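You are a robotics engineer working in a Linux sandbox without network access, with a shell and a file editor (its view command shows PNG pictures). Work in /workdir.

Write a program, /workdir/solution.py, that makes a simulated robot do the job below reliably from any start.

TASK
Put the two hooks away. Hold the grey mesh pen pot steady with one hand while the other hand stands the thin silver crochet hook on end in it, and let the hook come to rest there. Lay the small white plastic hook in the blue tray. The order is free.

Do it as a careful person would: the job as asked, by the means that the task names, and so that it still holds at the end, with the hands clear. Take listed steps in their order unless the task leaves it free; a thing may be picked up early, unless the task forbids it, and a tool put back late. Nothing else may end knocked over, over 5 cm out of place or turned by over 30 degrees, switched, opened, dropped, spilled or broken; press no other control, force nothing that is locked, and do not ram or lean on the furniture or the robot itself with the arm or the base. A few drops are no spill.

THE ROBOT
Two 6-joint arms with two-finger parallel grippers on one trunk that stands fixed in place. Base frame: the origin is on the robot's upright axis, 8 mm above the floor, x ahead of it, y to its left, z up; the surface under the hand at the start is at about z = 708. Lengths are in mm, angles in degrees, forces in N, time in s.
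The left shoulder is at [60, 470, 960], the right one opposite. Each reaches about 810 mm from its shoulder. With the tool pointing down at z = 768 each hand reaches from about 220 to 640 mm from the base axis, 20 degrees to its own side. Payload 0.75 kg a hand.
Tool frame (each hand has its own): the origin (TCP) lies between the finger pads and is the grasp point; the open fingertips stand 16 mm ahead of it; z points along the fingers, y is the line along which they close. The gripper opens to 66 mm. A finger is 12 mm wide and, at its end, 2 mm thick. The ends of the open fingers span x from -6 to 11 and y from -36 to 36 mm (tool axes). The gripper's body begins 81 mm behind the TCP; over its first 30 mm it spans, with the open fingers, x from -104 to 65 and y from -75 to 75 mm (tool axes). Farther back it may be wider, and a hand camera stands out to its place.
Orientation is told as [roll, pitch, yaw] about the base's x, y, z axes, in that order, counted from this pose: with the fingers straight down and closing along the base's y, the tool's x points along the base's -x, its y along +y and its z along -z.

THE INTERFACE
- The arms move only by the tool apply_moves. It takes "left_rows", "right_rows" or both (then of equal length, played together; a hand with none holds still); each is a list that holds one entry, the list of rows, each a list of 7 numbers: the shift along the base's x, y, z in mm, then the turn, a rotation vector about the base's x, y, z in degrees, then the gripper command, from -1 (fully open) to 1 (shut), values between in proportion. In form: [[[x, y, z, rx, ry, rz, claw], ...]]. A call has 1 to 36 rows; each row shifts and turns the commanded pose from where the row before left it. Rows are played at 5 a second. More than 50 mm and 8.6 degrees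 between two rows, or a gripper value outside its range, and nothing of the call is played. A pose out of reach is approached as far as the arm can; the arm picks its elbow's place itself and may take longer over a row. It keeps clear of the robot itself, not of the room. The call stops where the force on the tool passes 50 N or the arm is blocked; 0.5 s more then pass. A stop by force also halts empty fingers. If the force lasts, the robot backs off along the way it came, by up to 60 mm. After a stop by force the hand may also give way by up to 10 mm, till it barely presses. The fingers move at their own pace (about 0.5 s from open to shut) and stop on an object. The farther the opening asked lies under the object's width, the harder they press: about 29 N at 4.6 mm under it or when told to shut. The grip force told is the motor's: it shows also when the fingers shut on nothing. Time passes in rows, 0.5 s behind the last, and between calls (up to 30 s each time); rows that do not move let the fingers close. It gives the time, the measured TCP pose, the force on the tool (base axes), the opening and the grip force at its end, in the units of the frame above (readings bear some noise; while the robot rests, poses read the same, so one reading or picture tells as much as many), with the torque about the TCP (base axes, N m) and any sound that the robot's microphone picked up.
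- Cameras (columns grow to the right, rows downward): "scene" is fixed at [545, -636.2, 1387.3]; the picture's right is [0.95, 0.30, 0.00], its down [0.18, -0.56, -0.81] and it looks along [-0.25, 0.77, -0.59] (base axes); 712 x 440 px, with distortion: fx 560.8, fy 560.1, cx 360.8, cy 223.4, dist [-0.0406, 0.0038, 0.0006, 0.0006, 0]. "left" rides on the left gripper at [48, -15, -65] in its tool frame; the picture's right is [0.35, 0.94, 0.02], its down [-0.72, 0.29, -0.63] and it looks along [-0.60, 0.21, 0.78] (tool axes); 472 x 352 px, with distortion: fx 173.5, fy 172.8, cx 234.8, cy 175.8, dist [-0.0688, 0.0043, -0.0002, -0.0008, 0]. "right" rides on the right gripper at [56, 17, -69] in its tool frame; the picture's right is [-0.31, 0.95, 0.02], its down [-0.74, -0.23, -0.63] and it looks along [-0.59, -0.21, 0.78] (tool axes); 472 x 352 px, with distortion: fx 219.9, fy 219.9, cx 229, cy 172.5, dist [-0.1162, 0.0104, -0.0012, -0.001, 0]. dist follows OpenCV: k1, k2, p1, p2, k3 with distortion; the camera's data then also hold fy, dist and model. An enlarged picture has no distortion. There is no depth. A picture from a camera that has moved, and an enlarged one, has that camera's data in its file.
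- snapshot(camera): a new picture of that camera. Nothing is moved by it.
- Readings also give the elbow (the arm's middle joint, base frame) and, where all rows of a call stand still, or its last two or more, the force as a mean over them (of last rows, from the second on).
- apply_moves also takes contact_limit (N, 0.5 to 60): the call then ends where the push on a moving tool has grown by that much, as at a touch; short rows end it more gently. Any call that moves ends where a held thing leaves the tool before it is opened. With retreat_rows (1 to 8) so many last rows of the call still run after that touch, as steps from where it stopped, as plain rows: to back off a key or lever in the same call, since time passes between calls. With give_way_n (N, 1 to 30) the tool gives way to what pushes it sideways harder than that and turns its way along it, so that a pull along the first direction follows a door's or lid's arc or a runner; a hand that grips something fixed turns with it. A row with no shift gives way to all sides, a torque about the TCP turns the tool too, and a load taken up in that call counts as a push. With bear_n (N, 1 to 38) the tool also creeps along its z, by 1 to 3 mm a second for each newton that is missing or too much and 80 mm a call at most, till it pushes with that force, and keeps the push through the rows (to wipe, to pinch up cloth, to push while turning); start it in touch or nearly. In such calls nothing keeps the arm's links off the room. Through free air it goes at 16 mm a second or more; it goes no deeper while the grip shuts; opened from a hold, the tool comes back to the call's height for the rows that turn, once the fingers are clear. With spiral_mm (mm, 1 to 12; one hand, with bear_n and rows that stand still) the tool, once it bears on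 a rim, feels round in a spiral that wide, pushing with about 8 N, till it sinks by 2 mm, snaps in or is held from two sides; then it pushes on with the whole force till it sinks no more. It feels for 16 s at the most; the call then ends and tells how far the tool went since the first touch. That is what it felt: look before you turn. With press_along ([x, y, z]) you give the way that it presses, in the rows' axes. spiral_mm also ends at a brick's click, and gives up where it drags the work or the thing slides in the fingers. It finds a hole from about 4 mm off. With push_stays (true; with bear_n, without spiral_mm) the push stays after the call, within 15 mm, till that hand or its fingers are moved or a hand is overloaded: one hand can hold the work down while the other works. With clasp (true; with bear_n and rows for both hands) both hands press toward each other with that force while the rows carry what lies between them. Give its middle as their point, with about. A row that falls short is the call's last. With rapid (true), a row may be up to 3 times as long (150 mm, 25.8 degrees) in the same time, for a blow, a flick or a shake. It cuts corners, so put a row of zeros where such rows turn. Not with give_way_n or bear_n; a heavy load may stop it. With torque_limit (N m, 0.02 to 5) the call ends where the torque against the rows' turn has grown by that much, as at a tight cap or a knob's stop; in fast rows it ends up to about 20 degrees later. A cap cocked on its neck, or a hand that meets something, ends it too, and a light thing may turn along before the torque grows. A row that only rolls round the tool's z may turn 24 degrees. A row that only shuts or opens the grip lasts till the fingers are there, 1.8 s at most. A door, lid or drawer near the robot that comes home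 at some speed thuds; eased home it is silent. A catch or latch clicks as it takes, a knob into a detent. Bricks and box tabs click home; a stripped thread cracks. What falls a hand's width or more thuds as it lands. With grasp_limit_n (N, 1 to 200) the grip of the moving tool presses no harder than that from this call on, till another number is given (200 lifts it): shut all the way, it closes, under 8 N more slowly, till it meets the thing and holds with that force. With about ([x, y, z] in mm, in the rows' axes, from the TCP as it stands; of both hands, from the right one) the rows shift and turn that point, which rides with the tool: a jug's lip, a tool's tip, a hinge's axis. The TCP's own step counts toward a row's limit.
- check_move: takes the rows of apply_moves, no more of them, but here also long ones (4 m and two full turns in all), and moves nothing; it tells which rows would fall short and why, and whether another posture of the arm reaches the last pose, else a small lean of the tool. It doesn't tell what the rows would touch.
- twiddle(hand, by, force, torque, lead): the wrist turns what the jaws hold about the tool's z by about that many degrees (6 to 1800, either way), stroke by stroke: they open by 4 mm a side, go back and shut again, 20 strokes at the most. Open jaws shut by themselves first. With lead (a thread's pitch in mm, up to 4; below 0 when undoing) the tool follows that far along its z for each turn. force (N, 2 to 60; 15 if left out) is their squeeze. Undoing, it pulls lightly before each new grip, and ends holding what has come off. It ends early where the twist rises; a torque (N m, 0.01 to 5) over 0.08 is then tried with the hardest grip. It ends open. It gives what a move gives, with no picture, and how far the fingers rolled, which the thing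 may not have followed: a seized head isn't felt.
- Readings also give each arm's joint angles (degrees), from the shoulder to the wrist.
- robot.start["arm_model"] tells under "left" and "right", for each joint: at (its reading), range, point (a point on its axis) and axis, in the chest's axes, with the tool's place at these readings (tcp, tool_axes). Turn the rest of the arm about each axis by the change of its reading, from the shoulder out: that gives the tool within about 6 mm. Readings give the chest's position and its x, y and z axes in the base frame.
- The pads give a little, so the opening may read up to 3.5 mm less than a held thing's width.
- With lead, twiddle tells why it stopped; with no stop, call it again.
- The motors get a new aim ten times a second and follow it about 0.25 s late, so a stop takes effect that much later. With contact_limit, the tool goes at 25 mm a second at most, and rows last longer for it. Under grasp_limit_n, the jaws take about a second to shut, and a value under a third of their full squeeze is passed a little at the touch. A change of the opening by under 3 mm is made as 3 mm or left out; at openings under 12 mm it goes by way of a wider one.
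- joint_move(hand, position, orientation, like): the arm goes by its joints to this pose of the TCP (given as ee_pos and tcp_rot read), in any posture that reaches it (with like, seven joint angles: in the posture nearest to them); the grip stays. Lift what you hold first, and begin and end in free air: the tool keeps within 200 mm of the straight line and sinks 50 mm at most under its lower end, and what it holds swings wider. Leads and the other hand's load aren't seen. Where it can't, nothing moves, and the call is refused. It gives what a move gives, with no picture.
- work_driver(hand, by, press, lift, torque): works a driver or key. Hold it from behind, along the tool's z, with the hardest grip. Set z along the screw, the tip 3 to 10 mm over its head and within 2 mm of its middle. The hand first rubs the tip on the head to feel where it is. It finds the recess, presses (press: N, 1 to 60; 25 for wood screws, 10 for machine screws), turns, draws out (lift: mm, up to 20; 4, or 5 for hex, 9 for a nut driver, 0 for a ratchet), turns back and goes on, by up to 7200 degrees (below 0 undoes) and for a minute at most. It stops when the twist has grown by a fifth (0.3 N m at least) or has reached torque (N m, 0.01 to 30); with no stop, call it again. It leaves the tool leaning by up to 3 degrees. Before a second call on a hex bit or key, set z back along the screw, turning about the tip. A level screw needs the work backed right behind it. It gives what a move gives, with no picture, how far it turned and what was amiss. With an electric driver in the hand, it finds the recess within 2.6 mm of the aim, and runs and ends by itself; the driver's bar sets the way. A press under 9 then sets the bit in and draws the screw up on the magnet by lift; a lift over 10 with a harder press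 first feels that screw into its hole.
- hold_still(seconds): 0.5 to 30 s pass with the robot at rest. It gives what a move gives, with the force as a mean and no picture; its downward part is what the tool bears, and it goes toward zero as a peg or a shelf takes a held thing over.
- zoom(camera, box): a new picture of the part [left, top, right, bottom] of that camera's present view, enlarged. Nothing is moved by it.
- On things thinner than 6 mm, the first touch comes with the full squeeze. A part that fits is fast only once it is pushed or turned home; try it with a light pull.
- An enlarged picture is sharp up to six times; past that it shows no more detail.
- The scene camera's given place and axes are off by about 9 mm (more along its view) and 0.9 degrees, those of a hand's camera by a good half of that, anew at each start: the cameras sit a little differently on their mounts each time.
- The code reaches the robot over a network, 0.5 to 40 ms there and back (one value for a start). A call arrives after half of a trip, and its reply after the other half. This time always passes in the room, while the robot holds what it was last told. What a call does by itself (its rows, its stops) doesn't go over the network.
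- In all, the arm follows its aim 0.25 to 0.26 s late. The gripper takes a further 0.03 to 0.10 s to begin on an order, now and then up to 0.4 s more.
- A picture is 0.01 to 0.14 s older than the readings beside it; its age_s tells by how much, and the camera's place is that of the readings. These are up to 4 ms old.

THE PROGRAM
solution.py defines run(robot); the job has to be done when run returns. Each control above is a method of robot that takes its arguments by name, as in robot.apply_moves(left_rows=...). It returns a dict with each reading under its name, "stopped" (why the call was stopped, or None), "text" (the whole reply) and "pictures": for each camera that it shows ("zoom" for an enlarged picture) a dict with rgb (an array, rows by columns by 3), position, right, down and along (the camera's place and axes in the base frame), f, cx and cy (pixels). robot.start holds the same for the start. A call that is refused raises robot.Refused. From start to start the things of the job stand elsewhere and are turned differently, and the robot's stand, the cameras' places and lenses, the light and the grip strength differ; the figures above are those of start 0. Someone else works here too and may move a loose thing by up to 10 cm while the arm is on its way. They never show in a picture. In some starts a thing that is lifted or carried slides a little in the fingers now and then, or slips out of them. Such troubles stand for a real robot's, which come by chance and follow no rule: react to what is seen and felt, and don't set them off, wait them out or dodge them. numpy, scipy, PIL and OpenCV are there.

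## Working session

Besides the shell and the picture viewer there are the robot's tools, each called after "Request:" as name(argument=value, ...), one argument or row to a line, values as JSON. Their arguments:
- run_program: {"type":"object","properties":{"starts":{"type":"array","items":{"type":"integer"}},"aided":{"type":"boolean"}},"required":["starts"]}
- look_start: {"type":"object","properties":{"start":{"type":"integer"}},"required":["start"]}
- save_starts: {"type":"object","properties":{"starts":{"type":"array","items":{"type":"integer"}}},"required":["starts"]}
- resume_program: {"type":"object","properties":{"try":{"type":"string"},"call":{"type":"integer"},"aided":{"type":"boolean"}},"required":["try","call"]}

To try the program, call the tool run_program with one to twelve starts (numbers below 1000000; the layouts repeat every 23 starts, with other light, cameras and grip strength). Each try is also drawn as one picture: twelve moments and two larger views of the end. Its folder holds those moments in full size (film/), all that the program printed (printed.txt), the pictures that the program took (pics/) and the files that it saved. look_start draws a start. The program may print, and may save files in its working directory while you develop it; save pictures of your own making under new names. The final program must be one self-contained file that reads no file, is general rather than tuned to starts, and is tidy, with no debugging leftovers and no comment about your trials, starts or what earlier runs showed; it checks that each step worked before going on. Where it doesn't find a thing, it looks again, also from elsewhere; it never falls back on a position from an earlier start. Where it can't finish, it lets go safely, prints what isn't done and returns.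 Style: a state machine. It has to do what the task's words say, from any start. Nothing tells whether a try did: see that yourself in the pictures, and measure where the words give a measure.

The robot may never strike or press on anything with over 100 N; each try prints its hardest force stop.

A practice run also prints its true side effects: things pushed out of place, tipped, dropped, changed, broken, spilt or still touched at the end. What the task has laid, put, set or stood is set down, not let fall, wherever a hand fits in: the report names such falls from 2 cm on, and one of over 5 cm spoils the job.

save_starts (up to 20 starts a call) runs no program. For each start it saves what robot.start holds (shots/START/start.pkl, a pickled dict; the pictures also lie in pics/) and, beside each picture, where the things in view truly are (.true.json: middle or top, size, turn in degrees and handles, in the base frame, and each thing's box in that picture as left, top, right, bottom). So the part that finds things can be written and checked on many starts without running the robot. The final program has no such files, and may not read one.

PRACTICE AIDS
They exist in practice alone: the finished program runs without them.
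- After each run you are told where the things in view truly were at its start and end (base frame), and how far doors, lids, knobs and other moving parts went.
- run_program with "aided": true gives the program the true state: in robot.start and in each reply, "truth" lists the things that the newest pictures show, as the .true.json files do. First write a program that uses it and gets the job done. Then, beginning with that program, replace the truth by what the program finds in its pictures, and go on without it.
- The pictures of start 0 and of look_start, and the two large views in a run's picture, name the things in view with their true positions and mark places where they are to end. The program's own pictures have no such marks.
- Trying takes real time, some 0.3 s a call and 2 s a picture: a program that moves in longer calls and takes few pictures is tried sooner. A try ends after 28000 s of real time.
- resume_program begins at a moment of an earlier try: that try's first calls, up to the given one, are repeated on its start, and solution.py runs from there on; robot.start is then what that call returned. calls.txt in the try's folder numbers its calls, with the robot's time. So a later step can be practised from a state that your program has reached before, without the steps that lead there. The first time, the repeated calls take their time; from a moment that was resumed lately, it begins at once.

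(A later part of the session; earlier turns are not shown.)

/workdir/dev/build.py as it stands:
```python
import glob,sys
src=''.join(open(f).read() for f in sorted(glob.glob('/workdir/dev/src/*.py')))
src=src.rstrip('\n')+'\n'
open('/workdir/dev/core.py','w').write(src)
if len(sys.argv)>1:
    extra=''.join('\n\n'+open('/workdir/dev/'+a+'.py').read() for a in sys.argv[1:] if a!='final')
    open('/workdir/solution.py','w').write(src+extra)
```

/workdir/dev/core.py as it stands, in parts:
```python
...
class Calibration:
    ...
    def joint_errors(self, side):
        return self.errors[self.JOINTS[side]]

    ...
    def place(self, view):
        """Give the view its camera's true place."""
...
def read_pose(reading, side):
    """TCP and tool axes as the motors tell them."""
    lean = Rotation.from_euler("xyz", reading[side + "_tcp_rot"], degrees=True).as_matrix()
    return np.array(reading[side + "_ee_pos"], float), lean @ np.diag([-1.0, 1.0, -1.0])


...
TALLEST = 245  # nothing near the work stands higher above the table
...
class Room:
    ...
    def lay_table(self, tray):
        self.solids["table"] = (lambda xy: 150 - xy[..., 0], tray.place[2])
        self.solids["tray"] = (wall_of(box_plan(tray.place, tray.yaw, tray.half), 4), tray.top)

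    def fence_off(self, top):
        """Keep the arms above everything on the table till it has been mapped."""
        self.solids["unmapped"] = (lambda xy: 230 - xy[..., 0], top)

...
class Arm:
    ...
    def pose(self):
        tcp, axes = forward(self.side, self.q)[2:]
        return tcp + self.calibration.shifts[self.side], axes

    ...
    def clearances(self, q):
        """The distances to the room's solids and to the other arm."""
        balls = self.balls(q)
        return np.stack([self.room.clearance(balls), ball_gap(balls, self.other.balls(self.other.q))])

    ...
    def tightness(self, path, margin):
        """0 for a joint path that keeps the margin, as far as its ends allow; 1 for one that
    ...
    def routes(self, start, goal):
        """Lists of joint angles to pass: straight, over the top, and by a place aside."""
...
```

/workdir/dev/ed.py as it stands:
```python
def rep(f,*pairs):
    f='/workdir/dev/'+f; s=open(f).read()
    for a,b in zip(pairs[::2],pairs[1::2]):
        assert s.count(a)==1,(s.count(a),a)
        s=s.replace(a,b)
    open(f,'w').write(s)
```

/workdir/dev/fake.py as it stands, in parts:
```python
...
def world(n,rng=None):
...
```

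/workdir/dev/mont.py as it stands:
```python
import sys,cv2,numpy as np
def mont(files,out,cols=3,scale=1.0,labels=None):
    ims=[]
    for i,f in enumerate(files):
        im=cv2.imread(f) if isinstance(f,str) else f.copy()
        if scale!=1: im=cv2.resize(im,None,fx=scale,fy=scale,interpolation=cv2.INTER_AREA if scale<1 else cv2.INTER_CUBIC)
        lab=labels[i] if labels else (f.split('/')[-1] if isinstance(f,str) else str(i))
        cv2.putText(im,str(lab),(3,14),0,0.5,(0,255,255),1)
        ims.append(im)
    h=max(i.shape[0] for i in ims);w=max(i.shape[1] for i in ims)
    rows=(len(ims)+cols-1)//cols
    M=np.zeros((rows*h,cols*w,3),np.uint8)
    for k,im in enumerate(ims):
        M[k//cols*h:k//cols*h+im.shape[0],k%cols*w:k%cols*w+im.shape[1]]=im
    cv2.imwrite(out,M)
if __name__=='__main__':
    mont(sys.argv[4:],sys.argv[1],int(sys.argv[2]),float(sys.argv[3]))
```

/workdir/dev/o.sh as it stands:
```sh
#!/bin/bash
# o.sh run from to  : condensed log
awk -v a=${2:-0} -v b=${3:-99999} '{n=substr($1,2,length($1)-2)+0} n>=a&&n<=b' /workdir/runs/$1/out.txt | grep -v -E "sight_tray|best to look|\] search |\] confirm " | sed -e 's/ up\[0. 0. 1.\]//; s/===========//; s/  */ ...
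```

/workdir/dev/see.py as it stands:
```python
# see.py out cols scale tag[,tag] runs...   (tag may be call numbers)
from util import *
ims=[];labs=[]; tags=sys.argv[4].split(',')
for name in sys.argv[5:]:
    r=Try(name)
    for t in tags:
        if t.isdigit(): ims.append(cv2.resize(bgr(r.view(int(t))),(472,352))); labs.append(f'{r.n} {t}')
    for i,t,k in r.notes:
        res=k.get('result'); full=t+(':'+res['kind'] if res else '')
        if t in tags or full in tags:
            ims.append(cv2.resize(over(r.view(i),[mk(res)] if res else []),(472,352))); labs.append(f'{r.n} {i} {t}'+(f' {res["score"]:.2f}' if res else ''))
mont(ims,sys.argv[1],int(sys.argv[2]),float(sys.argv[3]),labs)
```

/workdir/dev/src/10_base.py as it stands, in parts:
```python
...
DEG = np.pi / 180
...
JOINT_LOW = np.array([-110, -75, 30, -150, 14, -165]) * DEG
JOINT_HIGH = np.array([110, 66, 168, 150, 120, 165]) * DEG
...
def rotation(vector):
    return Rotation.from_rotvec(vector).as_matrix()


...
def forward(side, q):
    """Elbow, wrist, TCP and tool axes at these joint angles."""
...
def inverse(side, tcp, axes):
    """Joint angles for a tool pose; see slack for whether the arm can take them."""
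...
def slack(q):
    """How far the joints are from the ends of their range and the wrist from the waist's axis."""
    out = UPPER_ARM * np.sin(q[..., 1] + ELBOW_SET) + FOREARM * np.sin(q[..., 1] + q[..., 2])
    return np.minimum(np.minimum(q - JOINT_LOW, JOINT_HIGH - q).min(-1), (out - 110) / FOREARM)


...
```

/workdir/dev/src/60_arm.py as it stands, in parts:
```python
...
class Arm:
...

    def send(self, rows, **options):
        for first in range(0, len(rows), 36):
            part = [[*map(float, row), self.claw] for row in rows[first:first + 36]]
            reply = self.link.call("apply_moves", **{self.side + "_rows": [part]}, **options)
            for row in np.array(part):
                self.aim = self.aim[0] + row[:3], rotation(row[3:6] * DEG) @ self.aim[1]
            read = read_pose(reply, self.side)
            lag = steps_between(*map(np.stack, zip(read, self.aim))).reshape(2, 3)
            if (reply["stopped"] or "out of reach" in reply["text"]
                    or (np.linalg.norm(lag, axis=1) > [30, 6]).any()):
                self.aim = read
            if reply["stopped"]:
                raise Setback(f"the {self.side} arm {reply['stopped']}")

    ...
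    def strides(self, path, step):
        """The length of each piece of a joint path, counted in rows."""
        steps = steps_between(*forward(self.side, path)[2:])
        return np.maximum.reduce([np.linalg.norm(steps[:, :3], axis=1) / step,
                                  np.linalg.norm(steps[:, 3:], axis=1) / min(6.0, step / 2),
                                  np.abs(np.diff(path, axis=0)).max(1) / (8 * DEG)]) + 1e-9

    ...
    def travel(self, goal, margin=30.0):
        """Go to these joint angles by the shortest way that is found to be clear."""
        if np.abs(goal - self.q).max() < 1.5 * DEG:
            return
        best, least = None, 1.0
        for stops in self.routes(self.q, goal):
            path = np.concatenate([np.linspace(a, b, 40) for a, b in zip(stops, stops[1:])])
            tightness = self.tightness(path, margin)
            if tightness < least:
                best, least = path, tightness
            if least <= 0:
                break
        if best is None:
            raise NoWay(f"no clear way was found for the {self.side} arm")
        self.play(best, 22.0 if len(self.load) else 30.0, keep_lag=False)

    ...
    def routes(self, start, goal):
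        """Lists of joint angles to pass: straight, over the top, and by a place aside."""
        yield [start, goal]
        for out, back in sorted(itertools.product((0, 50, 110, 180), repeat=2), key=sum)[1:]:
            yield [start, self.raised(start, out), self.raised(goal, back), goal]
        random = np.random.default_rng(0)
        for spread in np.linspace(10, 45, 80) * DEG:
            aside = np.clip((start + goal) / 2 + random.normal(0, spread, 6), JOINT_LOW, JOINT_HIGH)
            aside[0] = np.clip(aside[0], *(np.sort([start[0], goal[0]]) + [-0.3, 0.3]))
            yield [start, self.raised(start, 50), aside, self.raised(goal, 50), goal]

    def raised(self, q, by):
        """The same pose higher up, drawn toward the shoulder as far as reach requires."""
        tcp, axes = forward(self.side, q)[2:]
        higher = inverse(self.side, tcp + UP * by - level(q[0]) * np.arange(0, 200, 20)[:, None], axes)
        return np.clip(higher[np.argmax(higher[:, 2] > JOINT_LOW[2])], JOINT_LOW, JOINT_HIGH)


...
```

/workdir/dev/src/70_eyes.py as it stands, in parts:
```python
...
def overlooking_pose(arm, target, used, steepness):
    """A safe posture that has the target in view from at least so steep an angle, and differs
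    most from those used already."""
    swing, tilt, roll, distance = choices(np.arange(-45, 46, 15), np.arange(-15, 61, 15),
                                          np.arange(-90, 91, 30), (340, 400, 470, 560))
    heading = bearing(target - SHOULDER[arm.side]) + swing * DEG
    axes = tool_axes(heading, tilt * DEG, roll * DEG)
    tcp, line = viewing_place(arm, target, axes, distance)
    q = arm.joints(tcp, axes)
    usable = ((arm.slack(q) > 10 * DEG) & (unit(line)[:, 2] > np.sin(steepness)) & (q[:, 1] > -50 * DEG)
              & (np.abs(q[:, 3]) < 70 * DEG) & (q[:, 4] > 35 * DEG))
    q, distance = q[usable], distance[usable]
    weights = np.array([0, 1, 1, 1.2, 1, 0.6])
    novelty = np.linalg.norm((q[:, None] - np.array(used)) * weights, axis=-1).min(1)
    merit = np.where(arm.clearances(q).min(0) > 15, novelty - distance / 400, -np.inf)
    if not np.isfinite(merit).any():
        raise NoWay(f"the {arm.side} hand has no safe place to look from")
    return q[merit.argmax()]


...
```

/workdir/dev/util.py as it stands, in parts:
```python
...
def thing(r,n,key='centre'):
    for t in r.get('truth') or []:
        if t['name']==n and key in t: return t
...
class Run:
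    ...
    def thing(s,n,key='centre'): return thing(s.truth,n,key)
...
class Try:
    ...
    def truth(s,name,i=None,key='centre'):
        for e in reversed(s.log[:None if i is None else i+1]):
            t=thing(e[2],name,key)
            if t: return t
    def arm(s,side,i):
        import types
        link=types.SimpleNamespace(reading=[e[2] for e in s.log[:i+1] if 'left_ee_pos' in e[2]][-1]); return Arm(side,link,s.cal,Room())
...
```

```bash
cd /workdir/dev && python3 - <<'E'
from util import *
r=Try('013_start0'); L=r.arm('left',35); R=r.arm('right',35); L.other=R; R.other=L
tray=r.cal.tray; L.room.lay_table(tray); L.room.fence_off(tray.place[2]+TALLEST)
tcp,ax=read_pose(L.link.reading,'left')
for i in(36,37):
    for row in np.array(r.log[i][1]['left_rows'][0]): tcp=tcp+row[:3]; ax=rotation(row[3:6]*DEG)@ax
goal=inverse('left',tcp,ax)+r.cal.joint_errors('left'); print(L.q/DEG,goal/DEG,tcp,R.q/DEG,R.pose[0])
for k,stops in enumerate(L.routes(L.q,goal)):
    path=np.concatenate([np.linspace(a,b,40) for a,b in zip(stops,stops[1:])])
    if k<18: print(k,round(L.tightness(path,30),2),L.clearances(path).min(1),L.clearances(path)[:,[0,-1]].ravel(),slack(path).min()/DEG)
E
```

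```text
[-29.9  36.8  39.9 -10.5  94.5 141.8] [ -89.1   22.1  107.6   62.3   50.3 -139.6] [207.8  27.1 890.4] [ 57.8 -29.6 136.6   1.1  73.4  -2.4] [ 153.6 -304.   966.3]
0 5.13 [-62.3 166.4] [ 64.4  23.3 406.9 187.8] 9.881132729510915
1 2.97 [-23.3 155. ] [ 64.4  23.3 406.9 187.8] 9.881132729510915
2 4.68 [-51.9 161.4] [ 64.4  23.3 406.9 187.8] 2.9382870413714053
3 2.74 [-19.2 152.6] [ 64.4  23.3 406.9 187.8] 2.9382870413714053
4 0.51 [ 20.8 152.3] [ 64.4  23.3 406.9 187.8] 9.881132729510915
5 4.14 [-43.4 166. ] [ 64.4  23.3 406.9 187.8] 9.881132729510915
6 0.38 [ 21.4 152.7] [ 64.4  23.3 406.9 187.8] 2.9382870413714053
7 2.44 [-14.  159.5] [ 64.4  23.3 406.9 187.8] 9.881132729510915
8 0.58 [ 18.8 157.4] [ 64.4  23.3 406.9 187.8] 9.881132729510915
9 4.02 [-39.9 162.8] [ 64.4  23.3 406.9 187.8] 1.9513978305232145
10 0.38 [ 21.4 161.7] [ 64.4  23.3 406.9 187.8] 9.881132729510915
11 0.58 [ 18.8 157.4] [ 64.4  23.3 406.9 187.8] 2.9382870413714053
12 2.4 [-13.2 159.5] [ 64.4  23.3 406.9 187.8] 1.9513978305232145
13 0.58 [ 18.8 157.4] [ 64.4  23.3 406.9 187.8] 9.881132729510915
14 0.38 [ 21.4 163.7] [ 64.4  23.3 406.9 187.8] 1.9513978305232145
15 0.58 [ 18.8 157.4] [ 64.4  23.3 406.9 187.8] 1.9513978305232145
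16 4.91 [-58.4 162.5] [ 64.4  23.3 406.9 187.8] 2.9382870413714053
17 6.95 [-95.1 159. ] [ 64.4  23.3 406.9 187.8] 2.9382870413714053
```

```bash
cd /workdir/dev && cat > e3.py <<'E'
from ed import rep
rep('src/60_arm.py',
'''        best, least = None, 1.0
''','''        best, least = None, np.inf
''',
'''            if tightness < least:
                best, least = path, tightness
            if least <= 0:
                break
''','''            cost = max(tightness, 0) + self.strides(path, 30.0).sum() / 35
            if tightness < 1 and cost < least:
                best, least = path, cost
            if tightness <= 0:
                break
''',
'''            aside = np.clip((start + goal) / 2 + random.normal(0, spread, 6), JOINT_LOW, JOINT_HIGH)
            aside[0] = np.clip(aside[0], *(np.sort([start[0], goal[0]]) + [-0.3, 0.3]))
            yield [start, self.raised(start, 50), aside, self.raised(goal, 50), goal]
''','''            aside = (start + goal) / 2 + random.normal(0, spread, 6)
            aside[0] = np.clip(aside[0], *(np.sort([start[0], goal[0]]) + [-0.3, 0.3]))
            if slack(aside) > 0:
                yield [start, self.raised(start, 50), aside, self.raised(goal, 50), goal]
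''',
'''np.linspace(10, 45, 80)''','''np.linspace(10, 40, 120)''',
'''    def send(self, rows, **options):
''','''    def send(self, rows, **options):
        parts = np.int32(1 + (np.linalg.norm(np.reshape(rows, (-1, 2, 3)), axis=2) // [45, 8]).max(1))
        rows = np.repeat(rows / parts[:, None], parts, axis=0)
''')
rep('src/70_eyes.py','''np.arange(-15, 61, 15),''','''np.arange(-15, 76, 15),''','''(340, 400, 470, 560))''','''(340, 400, 470, 560, 660))''')
E
python3 e3.py; python3 build.py; python3 - <<'E'
from util import *
import fake
for n in (22,17):
  L,R,tray,pot,rod,hook=fake.world(n)
  used=[R.q]
  for k in range(5):
    R.room.fence_off(tray.place[2]+TALLEST+50*(k==0))
    try: q=overlooking_pose(R,tray.place,used,27*DEG); used.append(q); print(n,q/DEG,forward('right',q)[2])
    except NoWay as e: print(e)
E
```

```text
22 [ 86.   19.9  62.7 -31.   44.2 126.2] [ 174.1  136.7 1160.5]
22 [  37.4   22.3   56.8   19.5   60.  -117.6] [ 495.6  -64.1 1130.5]
22 [43.1 12.2 74.  50.3 57.3 27.5] [ 362.9   -9.3 1160.5]
22 [ 79.   13.7  69.8 -34.6  66.8 -37.1] [ 261.7   22.9 1130.5]
22 [69.8 20.8 48.8  5.2 65.6 53. ] [ 246.5   83.7 1182.2]
17 [ 91.1  51.9  49.9 -61.6  55.4 143.7] [191.5 194.2 936.6]
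17 [  25.8  -19.2  110.2   32.3   55.6 -139.1] [ 353.2 -230.6 1116.4]
17 [ 92.1  -5.9 107.4 -44.1  59.3 -15.4] [ 164.5  -67.7 1063.4]
17 [ 36.5  -5.9 107.8  61.7  56.5   5.7] [ 305.8 -106.2 1103.2]
17 [ 80.9  12.8  82.2 -17.3  42.5  84.8] [ 187.9   75.7 1071.6]
```

```bash
cd /workdir/dev && python3 build.py devlog trace
```

```text
(no output)
```

Request:
run_program(
  starts=[22,6,7,8,9,10],
  aided=true,
)

```text
start 22: the program ran to its end; ended at 431 s after 250 calls; force stops 0; side effects: none; picture: runs/014_start22/film.png
truly, at the start (base frame, mm): pen pot middle [626.0, 269.0, 866.0], turned 75.0 degrees; crochet hook middle [403.0, 573.0, 817.0], turned -2.0 degrees; white printed hook middle [355.0, 481.0, 830.0], turned -153.0 degrees; blue parts tray top [541.0, 416.0, 817.0], turned -79.0 degrees; blue parts tray middle [541.0, 416.0, 828.0], turned 11.0 degrees; kitchen scale tare button middle [634.0, 505.0, 835.0], slid to -0.0 (shut 0.0, open 2.0); press plug middle [694.0, 373.0, 859.0], turned 7.0 degrees
truly, at the end (base frame, mm): pen pot middle [626.0, 269.0, 866.0], turned 75.0 degrees; crochet hook middle [403.0, 573.0, 817.0], turned -2.0 degrees; pot top [626.0, 269.0, 818.0], turned 75.0 degrees; white printed hook middle [405.0, 399.0, 830.0], turned -161.0 degrees; blue parts tray top [541.0, 416.0, 817.0], turned -79.0 degrees; blue parts tray middle [541.0, 416.0, 828.0], turned 11.0 degrees
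truly, parts that move: kitchen scale tare button slides from 0 (shut) to 2 (open) mm: -0 at the start, -0 to -0 on the way, -0 at the end; press handle slides from 0 (shut) to 47 (open) mm: -0 at the start, -0 to -0 on the way, -0 at the end; plate cleaner bottle trigger turns from 0 (shut) to 20 (open) degrees: -0 at the start, -0 to -0 on the way, -0 at the end; press heater switch turns from -12 (shut) to 12 (open) degrees: -12 at the start, -12 to -12 on the way, -12 at the end
Not done: the white hook does not lie in the blue tray; the crochet hook does not stand in the pen pot. Reason: the white hook is not in the fingers.

start 6: the program ran to its end; ended at 303 s after 194 calls; force stops 0; side effects: none; picture: runs/014_start6/film.png
truly, at the start (base frame, mm): pen pot middle [426.0, -48.0, 873.0], turned -71.0 degrees; crochet hook middle [330.0, 404.0, 824.0], turned -88.0 degrees; white printed hook middle [312.0, 327.0, 838.0], turned 65.0 degrees; blue parts tray top [332.0, 168.0, 825.0], turned 33.0 degrees; plate cleaner bottle middle [488.0, 495.0, 942.0], turned -127.0 degrees; dryer heat dial middle [550.0, -470.0, 878.0], turned to 0.0 degrees (shut 0.0, open 90.0); light strip switch middle [617.0, -599.0, 882.0], turned to 12.0 degrees (shut -12.0, open 12.0); heat key middle [615.0, -626.0, 879.0], slid to -0.0 (shut 0.0, open 2.0); home key middle [615.0, -653.0, 879.0], slid to -0.0 (shut 0.0, open 2.0); stop key middle [616.0, -680.0, 879.0], slid to -0.0 (shut 0.0, open 2.0); model dial middle [641.0, -616.0, 889.0], turned to 0.0 degrees (shut 0.0, open 90.0); kitchen scale middle [580.0, 307.0, 831.0], turned -68.0 degrees; print key middle [616.0, -707.0, 879.0], slid to -0.0 (shut 0.0, open 2.0); kitchen scale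 tare button middle [518.0, 217.0, 842.0], slid to -0.0 (shut 0.0, open 2.0); printer power switch middle [644.0, -701.0, 882.0], turned to 12.0 degrees (shut -12.0, open 12.0); lid middle [643.0, 494.0, 863.0], turned -129.0 degrees
truly, at the end (base frame, mm): pen pot middle [427.0, -51.0, 873.0], turned -71.0 degrees; crochet hook middle [443.0, -32.0, 887.0], turned -74.0 degrees; pot top [427.0, -51.0, 826.0], turned -71.0 degrees; white printed hook middle [334.0, 167.0, 842.0], turned 66.0 degrees; blue parts tray top [332.0, 168.0, 825.0], turned 33.0 degrees; plate cleaner bottle middle [488.0, 495.0, 942.0], turned -127.0 degrees; blue parts tray middle [332.0, 168.0, 837.0], turned 123.0 degrees; kitchen scale middle [580.0, 307.0, 831.0], turned -68.0 degrees
truly, parts that move: dryer heat dial turns from 0 (shut) to 90 (open) degrees: 0 at the start, 0 to 0 on the way, 0 at the end; light strip switch turns from -12 (shut) to 12 (open) degrees: 12 at the start, 12 to 12 on the way, 12 at the end; heat key slides from 0 (shut) to 2 (open) mm: -0 at the start, -0 to -0 on the way, -0 at the end; home key slides from 0 (shut) to 2 (open) mm: -0 at the start, -0 to -0 on the way, -0 at the end; stop key slides from 0 (shut) to 2 (open) mm: -0 at the start, -0 to -0 on the way, -0 at the end; model dial turns from 0 (shut) to 90 (open) degrees: 0 at the start, 0 to 0 on the way, 0 at the end; print key slides from 0 (shut) to 2 (open) mm: -0 at the start, -0 to -0 on the way, -0 at the end; kitchen scale tare button slides from 0 (shut) to 2 (open) mm: -0 at the start, -0 to -0 on the way, -0 at the end

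start 7: the program ran to its end; ended at 287 s after 201 calls; force stops 0; side effects: none; picture: runs/014_start7/film.png
truly, at the start (base frame, mm): pen pot middle [459.0, -111.0, 870.0], turned -10.0 degrees; crochet hook middle [494.0, 269.0, 824.0], turned -2.0 degrees; pot top [459.0, -111.0, 825.0], turned -10.0 degrees; white printed hook middle [403.0, 166.0, 836.0], turned -56.0 degrees; blue parts tray top [486.0, 67.0, 824.0], turned 19.0 degrees; dryer heat dial middle [581.0, -562.0, 877.0], turned to 0.0 degrees (shut 0.0, open 90.0); blue parts tray middle [486.0, 67.0, 836.0], turned 109.0 degrees; heat key middle [627.0, -723.0, 879.0], slid to -0.0 (shut 0.0, open 2.0); light strip switch middle [632.0, -697.0, 881.0], turned to 12.0 degrees (shut -12.0, open 12.0); home key middle [624.0, -750.0, 879.0], slid to -0.0 (shut 0.0, open 2.0); stop key middle [621.0, -777.0, 879.0], slid to -0.0 (shut 0.0, open 2.0); print key middle [618.0, -804.0, 879.0], slid to -0.0 (shut 0.0, open 2.0); model dial middle [654.0, -717.0, 888.0], turned to 0.0 degrees (shut 0.0, open 90.0); printer power switch middle [646.0, -802.0, 881.0], turned to 12.0 degrees (shut -12.0, open 12.0); kitchen scale tare button middle [642.0, 177.0, 842.0], slid to -0.0 (shut 0.0, open 2.0); plate cleaner bottle middle [675.0, 432.0, 942.0], turned -158.0 degrees
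truly, at the end (base frame, mm): pen pot middle [458.0, -113.0, 870.0], turned -11.0 degrees; crochet hook middle [483.0, -116.0, 885.0], turned 4.0 degrees; pot top [458.0, -113.0, 825.0], turned -11.0 degrees; white printed hook middle [486.0, 67.0, 840.0], turned -54.0 degrees; blue parts tray top [486.0, 67.0, 824.0], turned 19.0 degrees; blue parts tray middle [486.0, 67.0, 836.0], turned 109.0 degrees
truly, parts that move: dryer heat dial turns from 0 (shut) to 90 (open) degrees: 0 at the start, 0 to 0 on the way, 0 at the end; heat key slides from 0 (shut) to 2 (open) mm: -0 at the start, -0 to -0 on the way, -0 at the end; light strip switch turns from -12 (shut) to 12 (open) degrees: 12 at the start, 12 to 12 on the way, 12 at the end; home key slides from 0 (shut) to 2 (open) mm: -0 at the start, -0 to -0 on the way, -0 at the end; stop key slides from 0 (shut) to 2 (open) mm: -0 at the start, -0 to -0 on the way, -0 at the end; print key slides from 0 (shut) to 2 (open) mm: -0 at the start, -0 to -0 on the way, -0 at the end; model dial turns from 0 (shut) to 90 (open) degrees: 0 at the start, 0 to 0 on the way, 0 at the end; printer power switch turns from -12 (shut) to 12 (open) degrees: 12 at the start, 12 to 12 on the way, 12 at the end

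start 8: the program ran to its end; ended at 362 s after 242 calls; force stops 0; side effects: none; picture: runs/014_start8/film.png
truly, at the start (base frame, mm): pen pot middle [381.0, -21.0, 748.0], turned -178.0 degrees; crochet hook middle [284.0, 408.0, 707.0], turned 137.0 degrees; pot top [381.0, -21.0, 708.0], turned -178.0 degrees; white printed hook middle [350.0, 293.0, 718.0], turned 174.0 degrees; blue parts tray top [379.0, 173.0, 708.0], turned 17.0 degrees; plate cleaner bottle trigger middle [508.0, 523.0, 872.0], turned to -0.0 degrees (shut 0.0, open 20.0); plate cleaner bottle middle [480.0, 519.0, 809.0], turned -173.0 degrees; press handle middle [554.0, -91.0, 837.0], slid to -0.0 (shut 0.0, open 41.0); kitchen scale tare button middle [478.0, 285.0, 723.0], slid to -0.0 (shut 0.0, open 2.0); press heater switch middle [492.0, -16.0, 736.0], turned to -12.0 degrees (shut -12.0, open 12.0); lid middle [582.0, 471.0, 742.0], turned -91.0 degrees; kitchen scale middle [558.0, 335.0, 713.0], turned -91.0 degrees; press plug middle [515.0, 164.0, 744.0], turned -1.0 degrees; blue parts tray middle [379.0, 173.0, 718.0], turned 107.0 degrees; bed glue pot middle [582.0, 471.0, 725.0], turned -91.0 degrees; press cord middle [521.0, 69.0, 723.0]
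truly, at the end (base frame, mm): pen pot middle [383.0, -22.0, 748.0], turned 179.0 degrees; crochet hook middle [396.0, -7.0, 760.0], turned -73.0 degrees; pot top [383.0, -22.0, 708.0], turned 179.0 degrees; white printed hook middle [380.0, 170.0, 722.0], turned 149.0 degrees; blue parts tray top [380.0, 173.0, 708.0], turned 17.0 degrees; blue parts tray middle [380.0, 173.0, 718.0], turned 107.0 degrees; dryer heat dial middle [493.0, -356.0, 753.0], turned to 0.0 degrees (shut 0.0, open 90.0); kitchen scale tare button middle [478.0, 285.0, 723.0], slid to -0.0 (shut 0.0, open 2.0); dryer start key middle [494.0, -235.0, 744.0], slid to -0.0 (shut 0.0, open 1.0); plate cleaner bottle trigger middle [508.0, 523.0, 872.0], turned to -0.0 degrees (shut 0.0, open 20.0); plate cleaner bottle middle [480.0, 519.0, 809.0], turned -173.0 degrees; blue mounting block middle [484.0, -183.0, 714.0], turned -1.0 degrees; press plug middle [515.0, 164.0, 744.0], turned -1.0 degrees; spool dryer middle [573.0, -304.0, 740.0], turned -1.0 degrees; home key middle [547.0, -514.0, 755.0], slid to -0.0 (shut 0.0, open 1.0); model dial middle [570.0, -482.0, 763.0], turned to 0.0 degrees (shut 0.0, open 90.0)
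truly, parts that move: plate cleaner bottle trigger turns from 0 (shut) to 20 (open) degrees: -0 at the start, -0 to -0 on the way, -0 at the end; press handle slides from 0 (shut) to 41 (open) mm: -0 at the start, -0 to -0 on the way, -0 at the end; kitchen scale tare button slides from 0 (shut) to 2 (open) mm: -0 at the start, -0 to -0 on the way, -0 at the end; press heater switch turns from -12 (shut) to 12 (open) degrees: -12 at the start, -12 to -12 on the way, -12 at the end; dryer lid turns from 0 (shut) to 100 (open) degrees: -0 at the start, -0 to -0 on the way, -0 at the end; dryer start key slides from 0 (shut) to 1 (open) mm: -0 at the start, -0 to -0 on the way, -0 at the end; brass insert slides from 0 (shut) to 5 (open) mm: 0 at the start, 0 to 0 on the way, 0 at the end; dryer heat dial turns from 0 (shut) to 90 (open) degrees: 0 at the start, 0 to 0 on the way, 0 at the end

start 9: the program ran to its end; ended at 429 s after 268 calls; force stops 0; side effects: none; picture: runs/014_start9/film.png
truly, at the start (base frame, mm): pen pot middle [427.0, -145.0, 838.0], turned -172.0 degrees; crochet hook middle [387.0, 428.0, 794.0], turned -132.0 degrees; pot top [427.0, -145.0, 795.0], turned -172.0 degrees; white printed hook middle [333.0, 278.0, 806.0], turned 138.0 degrees; blue parts tray top [333.0, 71.0, 794.0], turned -78.0 degrees; blue parts tray middle [333.0, 71.0, 805.0], turned 12.0 degrees; press heater switch middle [564.0, -94.0, 826.0], turned to -12.0 degrees (shut -12.0, open 12.0); press handle middle [635.0, -177.0, 940.0], slid to -0.0 (shut 0.0, open 47.0); blue mounting block middle [507.0, -268.0, 801.0], turned 23.0 degrees; press cord middle [596.0, 4.0, 812.0]; press plug middle [586.0, 111.0, 835.0], turned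 0.0 degrees; insert press middle [625.0, -156.0, 904.0], turned 0.0 degrees; plate cleaner bottle trigger middle [562.0, 504.0, 980.0], turned to -0.0 degrees (shut 0.0, open 20.0); kitchen scale tare button middle [528.0, 234.0, 811.0], slid to -0.0 (shut 0.0, open 2.0); plate cleaner bottle middle [538.0, 483.0, 909.0], turned -139.0 degrees; dryer start key middle [571.0, -342.0, 835.0], slid to -0.0 (shut 0.0, open 2.0)
truly, at the end (base frame, mm): pen pot middle [430.0, -153.0, 838.0], turned -174.0 degrees; crochet hook middle [433.0, -132.0, 851.0], turned -45.0 degrees; pot top [430.0, -153.0, 795.0], turned -174.0 degrees; white printed hook middle [334.0, 71.0, 809.0], turned 137.0 degrees; blue parts tray top [334.0, 70.0, 794.0], turned -78.0 degrees; blue parts tray middle [334.0, 70.0, 805.0], turned 12.0 degrees; plate cleaner bottle middle [538.0, 483.0, 909.0], turned -139.0 degrees; brass insert middle [507.0, -268.0, 814.0], slid to 0.0 (shut 0.0, open 5.0); blue mounting block middle [507.0, -268.0, 801.0], turned 23.0 degrees; kitchen scale tare button middle [528.0, 234.0, 811.0], slid to -0.0 (shut 0.0, open 2.0); plate cleaner bottle trigger middle [562.0, 504.0, 980.0], turned to -0.0 degrees (shut 0.0, open 20.0); dryer start key middle [571.0, -342.0, 835.0], slid to -0.0 (shut 0.0, open 2.0); dryer heat dial middle [571.0, -478.0, 846.0], turned to 0.0 degrees (shut 0.0, open 90.0)
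truly, parts that move: press heater switch turns from -12 (shut) to 12 (open) degrees: -12 at the start, -12 to -12 on the way, -12 at the end; press handle slides from 0 (shut) to 47 (open) mm: -0 at the start, -0 to -0 on the way, -0 at the end; plate cleaner bottle trigger turns from 0 (shut) to 20 (open) degrees: -0 at the start, -0 to -0 on the way, -0 at the end; kitchen scale tare button slides from 0 (shut) to 2 (open) mm: -0 at the start, -0 to -0 on the way, -0 at the end; dryer start key slides from 0 (shut) to 2 (open) mm: -0 at the start, -0 to -0 on the way, -0 at the end; dryer lid turns from 0 (shut) to 100 (open) degrees: -0 at the start, -0 to -0 on the way, -0 at the end; brass insert slides from 0 (shut) to 5 (open) mm: 0 at the start, 0 to 0 on the way, 0 at the end; dryer heat dial turns from 0 (shut) to 90 (open) degrees: 0 at the start, 0 to 0 on the way, 0 at the end

start 10: the program ran to its end; ended at 329 s after 211 calls; force stops 0; side effects: none; picture: runs/014_start10/film.png
truly, at the start (base frame, mm): pen pot middle [357.0, -121.0, 850.0], turned 108.0 degrees; crochet hook middle [499.0, 369.0, 805.0], turned -137.0 degrees; pot top [357.0, -121.0, 806.0], turned 108.0 degrees; white printed hook middle [424.0, 240.0, 817.0], turned -19.0 degrees; blue parts tray top [454.0, 97.0, 805.0], turned 27.0 degrees; blue parts tray middle [454.0, 97.0, 816.0], turned 117.0 degrees; kitchen scale tare button middle [600.0, 223.0, 822.0], slid to -0.0 (shut 0.0, open 2.0); press plug middle [659.0, 57.0, 846.0], turned -6.0 degrees; press heater switch middle [614.0, -144.0, 838.0], turned to -12.0 degrees (shut -12.0, open 12.0); plate cleaner bottle middle [640.0, 459.0, 920.0], turned -157.0 degrees; kitchen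 scale middle [705.0, 246.0, 812.0], turned -110.0 degrees; blue mounting block middle [533.0, -325.0, 813.0], turned 28.0 degrees; press cord middle [656.0, -51.0, 823.0]; press handle middle [675.0, -235.0, 952.0], slid to -0.0 (shut 0.0, open 47.0)
truly, at the end (base frame, mm): pen pot middle [357.0, -119.0, 850.0], turned 106.0 degrees; crochet hook middle [357.0, -120.0, 855.0], turned 147.0 degrees; pot top [357.0, -119.0, 806.0], turned 106.0 degrees; white printed hook middle [453.0, 96.0, 821.0], turned -16.0 degrees; blue parts tray top [454.0, 97.0, 805.0], turned 27.0 degrees; blue parts tray middle [454.0, 97.0, 816.0], turned 117.0 degrees; blue mounting block middle [533.0, -325.0, 813.0], turned 28.0 degrees; dryer start key middle [592.0, -392.0, 846.0], slid to -0.0 (shut 0.0, open 2.0)
truly, parts that move: kitchen scale tare button slides from 0 (shut) to 2 (open) mm: -0 at the start, -0 to -0 on the way, -0 at the end; press heater switch turns from -12 (shut) to 12 (open) degrees: -12 at the start, -12 to -12 on the way, -12 at the end; press handle slides from 0 (shut) to 47 (open) mm: -0 at the start, -0 to -0 on the way, -0 at the end; dryer start key slides from 0 (shut) to 2 (open) mm: -0 at the start, -0 to -0 on the way, -0 at the end; dryer lid turns from 0 (shut) to 100 (open) degrees: -0 at the start, -0 to -0 on the way, -0 at the end; dryer heat dial turns from 0 (shut) to 90 (open) degrees: 0 at the start, 0 to 0 on the way, 0 at the end; brass insert slides from 0 (shut) to 5 (open) mm: 0 at the start, 0 to 0 on the way, 0 at the end; plate cleaner bottle trigger turns from 0 (shut) to 20 (open) degrees: -0 at the start, -0 to -0 on the way, -0 at the end
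```

```bash
cd /workdir/dev && grep -H -E '!!|real ' ../runs/014_start*/out.txt | grep -v -E "!! (reach_for|close_on|last_look|confirm|best)" | cut -c18-190; ./o.sh 014_start22 55 125 210
```

```text
10/out.txt:[69] !! pick_white_hook -> Setback the white hook is no longer under the hand
10/out.txt:[211] real 453 cpu 103
22/out.txt:[71] !! pick_white_hook -> Setback the white hook is no longer under the hand
22/out.txt:[99] !! pick_white_hook -> Setback the white hook is not in the fingers
22/out.txt:[114] !! pick_white_hook -> Setback the white hook is no longer under the hand
22/out.txt:[130] !! pick_white_hook -> Setback the white hook is not in the fingers
22/out.txt:[160] !! pick_white_hook -> Setback the white hook is not in the fingers
22/out.txt:[179] !! pick_white_hook -> Setback the white hook is not in the fingers
22/out.txt:[195] !! pick_white_hook -> Setback the white hook is no longer under the hand
22/out.txt:[217] !! pick_white_hook -> Setback the white hook is no longer under the hand
22/out.txt:[245] !! pick_white_hook -> Setback the white hook is not in the fingers
22/out.txt:[250] real 511 cpu 109
6/out.txt:[194] real 403 cpu 83
7/out.txt:[68] !! pick_white_hook -> Setback the white hook is no longer under the hand
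7/out.txt:[201] real 362 cpu 56
8/out.txt:[70] !! pick_white_hook -> Setback the white hook is not in the fingers
8/out.txt:[152] !! stand_crochet_hook -> NoWay no clear way was found for the left arm
8/out.txt:[242] real 429 cpu 51
9/out.txt:[118] !! pick_crochet_hook -> Setback the crochet hook is no longer under the hand
9/out.txt:[165] !! stand_crochet_hook -> NoWay no clear way was found for the left arm
9/out.txt:[196] !! hold_pot -> Setback the pen pot is no longer under the hand
9/out.txt:[268] real 519 cpu 76
[61] examine scene 6 -> <pen pot [631.5 270.1 866.1] yaw0 s105.0 sc0.84 err [5.5 1.1 0.1]> 
[62] examine scene 6 -> <white hook [356.9 479.1 829.3] yaw-153 s105.0 sc0.64 err [ 1.9 -1.9 -0.7]> 
[63] examine scene 6 -> <white hook [673.2 332.8 829.3] yaw8 s105.0 sc0.45 err [ 318.2 -148.2 -0.7]> 
[64] examine scene 6 -> <crochet hook [402.1 571.5 816. ] yaw119 s105.0 sc0.62 err [-0.9 -1.5 -1. ]> 
[65] examine scene 6 -> <crochet hook [678. 485.7 816. ] yaw7 s105.0 sc0.16 err [275. -87.3 -1. ]> 
[65] survey -> State.CHOOSE t=100.2
[65] choose -> State.PICK_WHITE_HOOK t=100.2
[65] best to grasp the white hook -> <pose [377.2 487.8 842.8] z[ 0.1 -0.2 -1. ] gap24 cost1.8> 
[68] examine left 24 -> <white hook [355.7 481.6 829.3] yaw-153 s105.0 sc0.62 err [ 0.7 0.6 -0.7]> 
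[68] best to grasp the white hook -> <pose [375.9 490.2 842.8] z[ 0.1 -0.2 -1. ] gap24 cost1.8> 
[71] !! last_look left WhiteHook -> Setback the white hook is no longer under the hand
[71] !! reach_for left WhiteHook 45 -> Setback the white hook is no longer under the hand
[71] !! pick_white_hook -> Setback the white hook is no longer under the hand
[72] recover -> State.SURVEY t=138.3
[74] follow_tray scene -> True [541.6 417.5 813.5] L128.7 err [ 0.6 1.5 -0.5]
[75] examine scene 15 -> <pen pot [631.7 269.9 866.1] yaw0 s105.1 sc0.84 err [5.7 0.9 0.1]> 
[76] examine scene 15 -> <white hook [374.3 482.4 821.8] yaw-106 up[0. 1. 0.] s105.1 sc0.03 err [-30.7 83.4 -8.2]> 
[85] examine scene 6 -> <white hook [407.5 398.5 829.3] yaw-161 s105.1 sc0.83 err [ 2.5 -0.5 -0.7]> 
[86] examine scene 6 -> <white hook [673.4 333. 829.3] yaw9 s105.1 sc0.44 err [268.4 -66. -0.7]> 
[87] examine scene 15 -> <crochet hook [402.6 571.3 816. ] yaw119 s105.1 sc0.54 err [-0.4 -1.7 -1. ]> 
[87] survey -> State.CHOOSE t=140.5
[87] choose -> State.PICK_WHITE_HOOK t=140.5
[87] best to grasp the white hook -> <pose [425.9 412.5 841.3] z[ 0.1 -0.2 -1. ] gap24 cost1.9> 
[90] examine left 24 -> <white hook [402.8 397.1 837.5] yaw-159 up[-1. 0. 0.] s105.1 sc0.65 err [-2.2 -1.9 7.5]> 
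[90] best to grasp the white hook -> <pose [406.9 398.7 872.4] z[ 0. 0. -1.] gap37 cost1.8> 
[93] last_look left WhiteHook -> <white hook [391.1 393.7 837.5] yaw-161 up[-1. 0. 0.] s105.1 sc0.73 err [-13.9 -5.3 7.5]> 
[96] reach_for left WhiteHook 45 -> <pose [395.2 395.1 872.4] z[ 0. 0. -1.] gap37 cost1.8> q[-12.3 3.9 115.3 -0.1 60.8 -30.9]
[99] !! close_on <white hook [391.1 393.7 837.5] yaw-161 up[-1. 0. 0.] s105.1 sc0.73 err [-13.9 -5.3 7.5]> 20 -> Setback the white hook is not in the fingers
[99] !! pick_white_hook -> Setback the white hook is not in the fingers
[103] recover -> State.SURVEY t=180.9
[105] follow_tray scene -> True [541.6 417.5 813.5] L128.8 err [ 0.6 1.5 -0.5]
[106] examine scene 15 -> <pen pot [631.7 269.9 866.1] yaw0 s105.1 sc0.85 err [5.7 0.9 0.1]> 
[107] examine scene 15 -> <white hook [407.8 398.3 829.3] yaw-161 s105.1 sc0.84 err [ 2.8 -0.7 -0.7]> 
[108] examine scene 15 -> <crochet hook [401.9 571.7 816. ] yaw119 s105.1 sc0.53 err [-1.1 -1.3 -1. ]> 
[108] survey -> State.CHOOSE t=181.8
[108] choose -> State.PICK_WHITE_HOOK t=181.8
[108] best to grasp the white hook -> <pose [426.2 412.3 841.3] z[ 0.1 -0.2 -1. ] gap24 cost1.9> 
[111] examine left 24 -> <white hook [402.8 396.6 837.5] yaw-158 up[-1. 0. 0.] s105.1 sc0.64 err [-2.2 -2.4 7.5]> 
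[111] best to grasp the white hook -> <pose [411.7 400.3 870. ] z[-0.3 -0.1 -0.9] gap37 cost3.0> 
[114] !! last_look left WhiteHook -> Setback the white hook is no longer under the hand
[114] !! reach_for left WhiteHook 45 -> Setback the white hook is no longer under the hand
[114] !! pick_white_hook -> Setback the white hook is no longer under the hand
[115] recover -> State.SURVEY t=201.4
[117] follow_tray scene -> True [541.6 417.5 813.5] L128.8 err [ 0.6 1.5 -0.5]
[118] examine scene 15 -> <pen pot [631.6 270. 866.1] yaw0 s105.1 sc0.84 err [5.6 1. 0.1]> 
[119] examine scene 15 -> <white hook [407.6 398.3 829.3] yaw-160 s105.1 sc0.83 err [ 2.6 -0.7 -0.7]> 
[120] examine scene 15 -> <crochet hook [402. 571.2 816. ] yaw118 s105.1 sc0.59 err [-1. -1.8 -1. ]> 
[120] survey -> State.CHOOSE t=202.2
[120] choose -> State.PICK_WHITE_HOOK t=202.2
[120] best to grasp the white hook -> <pose [425.7 412.6 841.3] z[ 0.1 -0.2 -1. ] gap24 cost2.0> 
[123] examine left 24 -> <white hook [403.3 396.3 837.5] yaw-159 up[-1. 0. 0.] s105.1 sc0.64 err [-1.7 -2.7 7.5]> 
[123] best to grasp the white hook -> <pose [402.1 395.8 873. ] z[ 0.3 0.1 -0.9] gap37 cost3.3> 
```

```bash
cd /workdir/dev && ./o.sh 014_start10 165 205 200 | grep -v examine; echo; ./o.sh 014_start8 58 71 200; ./o.sh 014_start8 125 165 200 | grep -v examine; python3 see.py ../tmp/a.png 4 0.8 90,93,114 014_start22;  python3 see.py ../tmp/b.png 4 0.8 118,196 014_start9; python3 -c "
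import cv2,numpy as np
a=cv2.imread('../tmp/a.png');b=cv2.imread('../tmp/b.png');w=a.shape[1]//4;cv2.imwrite('../tmp/a.png',np.hstack([a[:,:3*w],b[:,:2*w]]))"
```

```text
[166] touch_down True off [-0.2 -0.1 -2.5] steps [9. 3.1 1.9 1.7 3.1 1.8 2.7 0.3 0.1] F [ 5.2 6.1 6.6 6.5 6.7 6.9 7.4 10.7 18.4]
[167] close_on 200 -> None gap 3.6 at [455.9 380.3 820.5]
[168] pick_crochet_hook -> State.STAND_CROCHET_HOOK t=261.0
[168] best to stand the crochet hook in the pot -> <pose [ 332.6 -128.1 913.6] z[ 0.9 -0.3 -0.3] gap22 cost3.5> 
[174] peek above rod err [-4.8 -2.6 -2.3] [925.0, 1047.0] pot [357.0, -119.0, 850.0] 106.0 0 gap 3.6
[188] touch_down True off [-0.7 -0.8 -4.5] steps [ 4.2 5.7 2.5 2.9 2.6 2.7 1.7 3.5 2.4 1.6 2.9 -0.1 0.2] F [4.9 4.1 3.4 3.2 4.9 3.2 4.3 4.1 4.6 4.7 4.6 4.7 4.3 6.1]
[193] stand_crochet_hook -> State.RELEASE_POT t=297.0
[197] release_pot -> State.SURVEY t=309.0
[201] follow_tray scene -> True [455.3 100.7 804.2] L126.6 err [1.3 3.7 2.1]

[58] examine scene 6 -> <pen pot [383.9 -18.6 749.6] yaw0 s87.2 sc0.72 err [2.9 2.4 1.6]> 
[59] examine scene 6 -> <white hook [351.5 294. 719.1] yaw174 s87.2 sc0.73 err [1.5 1. 1.1]> 
[60] examine scene 6 -> <crochet hook [286.7 407.9 708.1] yaw-103 s87.2 sc0.73 err [ 2.7 -0.1 1.1]> 
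[60] survey -> State.CHOOSE t=97.0
[60] choose -> State.PICK_WHITE_HOOK t=97.0
[60] best to grasp the white hook -> <pose [368.8 284.9 731.1] z[ 0. 0.2 -1. ] gap23 cost1.3> 
[63] examine left 24 -> <white hook [345.2 299.2 725.9] yaw172 up[-1. 0. 0.] s87.2 sc0.64 err [-4.8 6.2 7.9]> 
[63] best to grasp the white hook -> <pose [349.5 298.5 757.1] z[ 0. -0. -1.] gap34 cost1.5> 
[66] last_look left WhiteHook -> <white hook [337.2 295.3 725.9] yaw176 up[-1. 0. 0.] s87.2 sc0.79 err [-12.8 2.3 7.9]> 
[68] reach_for left WhiteHook 45 -> <pose [341.6 295. 757.1] z[ 0. -0. -1.] gap34 cost1.5> q[-31.8 18.5 123.1 0.4 38.5 -28.1]
[70] !! close_on <white hook [337.2 295.3 725.9] yaw176 up[-1. 0. 0.] s87.2 sc0.79 err [-68.8 -61.7 7.9]> 20 -> Setback the white hook is not in the fingers
[70] !! pick_white_hook -> Setback the white hook is not in the fingers
[127] last_look right Pot -> <pen pot [382.1 -18.2 749.4] yaw0 s86.9 sc0.76 err [1.1 2.8 1.4]> 
[132] reach_for right Pot 35 -> <pose [374.9 -52.1 794.5] z[ 0.5 -0. -0.9] gap28 cost2.2> q[ 63.2 35.9 90.7 -38.6 45.9 -91.7]
[135] close_on 7 -> None gap 4.3 at [374.2 -51.3 792.6]
[135] hold_pot -> State.PICK_CROCHET_HOOK t=208.8
[135] best to grasp the crochet hook -> <pose [298.3 458.6 720.9] z[-0.1 -0.4 -0.9] gap24 cost1.6> 
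[138] best to grasp the crochet hook -> <pose [296.7 459.7 720.9] z[-0.1 -0.4 -0.9] gap24 cost1.6> 
[141] last_look left CrochetHook -> <crochet hook [285.5 409.1 708.1] yaw-103 s86.9 sc0.85 err [1.5 1.1 1.1]> 
[143] reach_for left CrochetHook 35 -> <pose [297.5 459.3 720.9] z[-0.1 -0.4 -0.9] gap24 cost1.6> q[ 13.8 23.7 138. -37.5 36.1 -28.7]
[150] touch_down True off [0.1 0.1 0.2] steps [12.2 2.5 2.5 2.2 2. 1.6 0.2] F [ 7.5 8.3 9. 8.7 8.3 14.3 27.6]
[151] close_on 200 -> None gap 3.1 at [296.8 459.7 721. ]
[152] pick_crochet_hook -> State.STAND_CROCHET_HOOK t=228.1
[152] best to stand the crochet hook in the pot -> <pose [408.3 8.4 812.4] z[-0.2 -0.9 -0.3] gap22 cost1.4> 
[152] !! stand_crochet_hook -> NoWay no clear way was found for the left arm
[155] peek above rod err [-0. 0.6 1.6] [729.0, 756.0] pot [381.0, -22.0, 748.0] -179.0 0 gap 3.1
[163] touch_down True off [ 0.4 -0.5 0.3] steps [2.5 2.4 2.7 2.2 2.1 1.8 0.5] F [ 8.6 8.1 7.7 9. 8.3 9.3 15.4 22.3]
```

View /workdir/tmp/a.png

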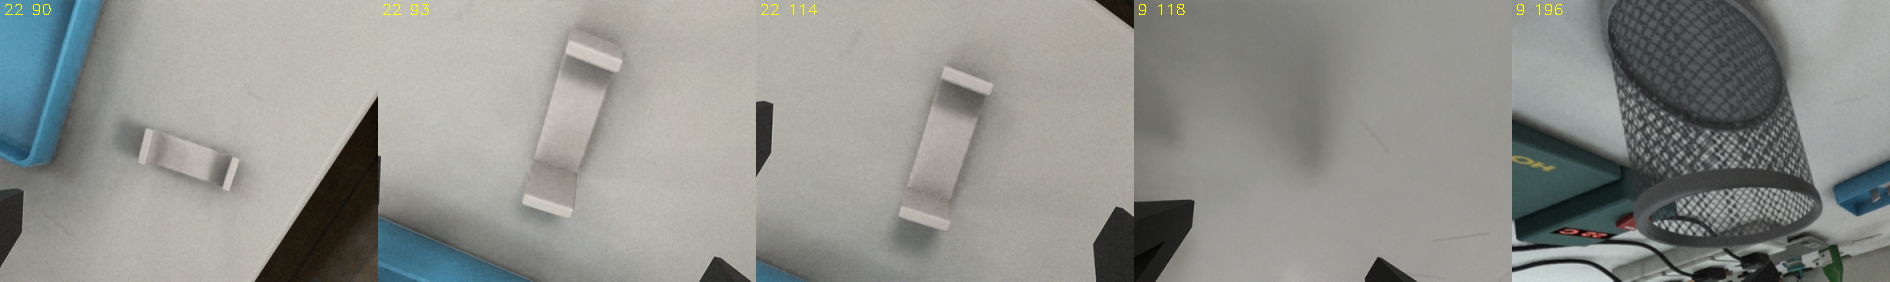

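```bash
cd /workdir/dev && cat > t17.py <<'E'
from util import *
for name in sys.argv[1:]:
    r=Try(name); i0=[i for i,t,k in r.notes if t=='peek above'][-1]
    out=[];last=None
    for i in range(i0,len(r.log)):
        t=thing(r.log[i][2],'crochet hook'); p=r.truth('pen pot',i)
        if t:
            s=(tuple(np.array(t['centre'])-p['centre']),t['foot_top_z'][0]-p['foot_top_z'][0],t['foot_top_z'][1]-p['foot_top_z'][1],t['tilt'])
            s=f"{np.array(s[0])} f{s[1]:.0f} t{s[2]:.0f}"
            if s!=last: out.append(f"{i}:{s} g{r.log[i][2].get('left_finger_gap')}")
            last=s
    print(name,'H',p['size'][2],' | '.join(out[-5:]))
E
python3 t17.py 013_start{0,2,5} 014_start{6,7,8,9,10}
```

```text
013_start0 H 100.0 170:[-1. 20. 16.] f2 t29 g4.1 | 171:[-1. 20. 15.] f1 t28 g4.1 | 172:[ 0. 19. 14.] f0 t28 g4.1 | 174:[ 1. 20. 14.] f0 t28 g4.1 | 175:[ 0. 23. 13.] f0 t26 g21.8
013_start2 H 106.0 142:[12. 18. 21.] f5 t36 g4.4 | 143:[12. 18. 20.] f5 t35 g4.4 | 144:[12. 18. 17.] f2 t32 g4.4 | 145:[12. 17. 17.] f2 t32 g4.4 | 148:[14. 21. 16.] f2 t30 g22.4
013_start5 H 94.0 140:[23. 12. 17.] f3 t30 g3.5 | 141:[22. 12. 15.] f1 t28 g3.5 | 142:[23. 11. 15.] f1 t28 g3.5 | 144:[21. 15. 14.] f1 t27 g21.8 | 146:[ 2. 22. 12.] f0 t23 g21.8
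014_start6 H 103.0 161:[13.  8. 17.] f2 t30 g4.0 | 162:[14.  8. 16.] f2 t30 g4.0 | 164:[16. 19. 14.] f0 t27 g22.1 | 166:[15. 19. 14.] f0 t27 g22.1 | 170:[16. 19. 14.] f0 t27 g65.3
014_start7 H 98.0 178:[21. -2. 18.] f6 t30 g3.8 | 179:[21. -2. 18.] f5 t30 g3.8 | 180:[21. -2. 17.] f5 t29 g3.8 | 181:[24. -2. 15.] f4 t26 g21.8 | 187:[25. -3. 15.] f3 t27 g66.1
014_start8 H 86.0 216:[10.  7. 17.] f6 t28 g3.1 | 217:[10.  7. 15.] f3 t26 g3.1 | 218:[10.  6. 14.] f2 t25 g3.1 | 219:[11.  6. 14.] f2 t25 g3.1 | 222:[13. 15. 12.] f0 t23 g21.4
014_start9 H 95.0 245:[ 3. 16. 14.] f2 t27 g3.6 | 247:[ 4. 16. 15.] f2 t26 g3.6 | 248:[ 3. 16. 15.] f2 t26 g3.6 | 249:[ 3. 21. 14.] f1 t25 g21.6 | 255:[ 3. 21. 13.] f0 t25 g66.0
014_start10 H 95.0 186:[ -7. -10.  14.] f1 t27 g3.6 | 187:[ -7. -11.  14.] f1 t27 g3.6 | 190:[ -9. -15.  13.] f1 t25 g21.6 | 192:[ 1. -2.  5.] f1 t9 g21.6 | 193:[ 0. -1.  5.] f1 t8 g21.6
```

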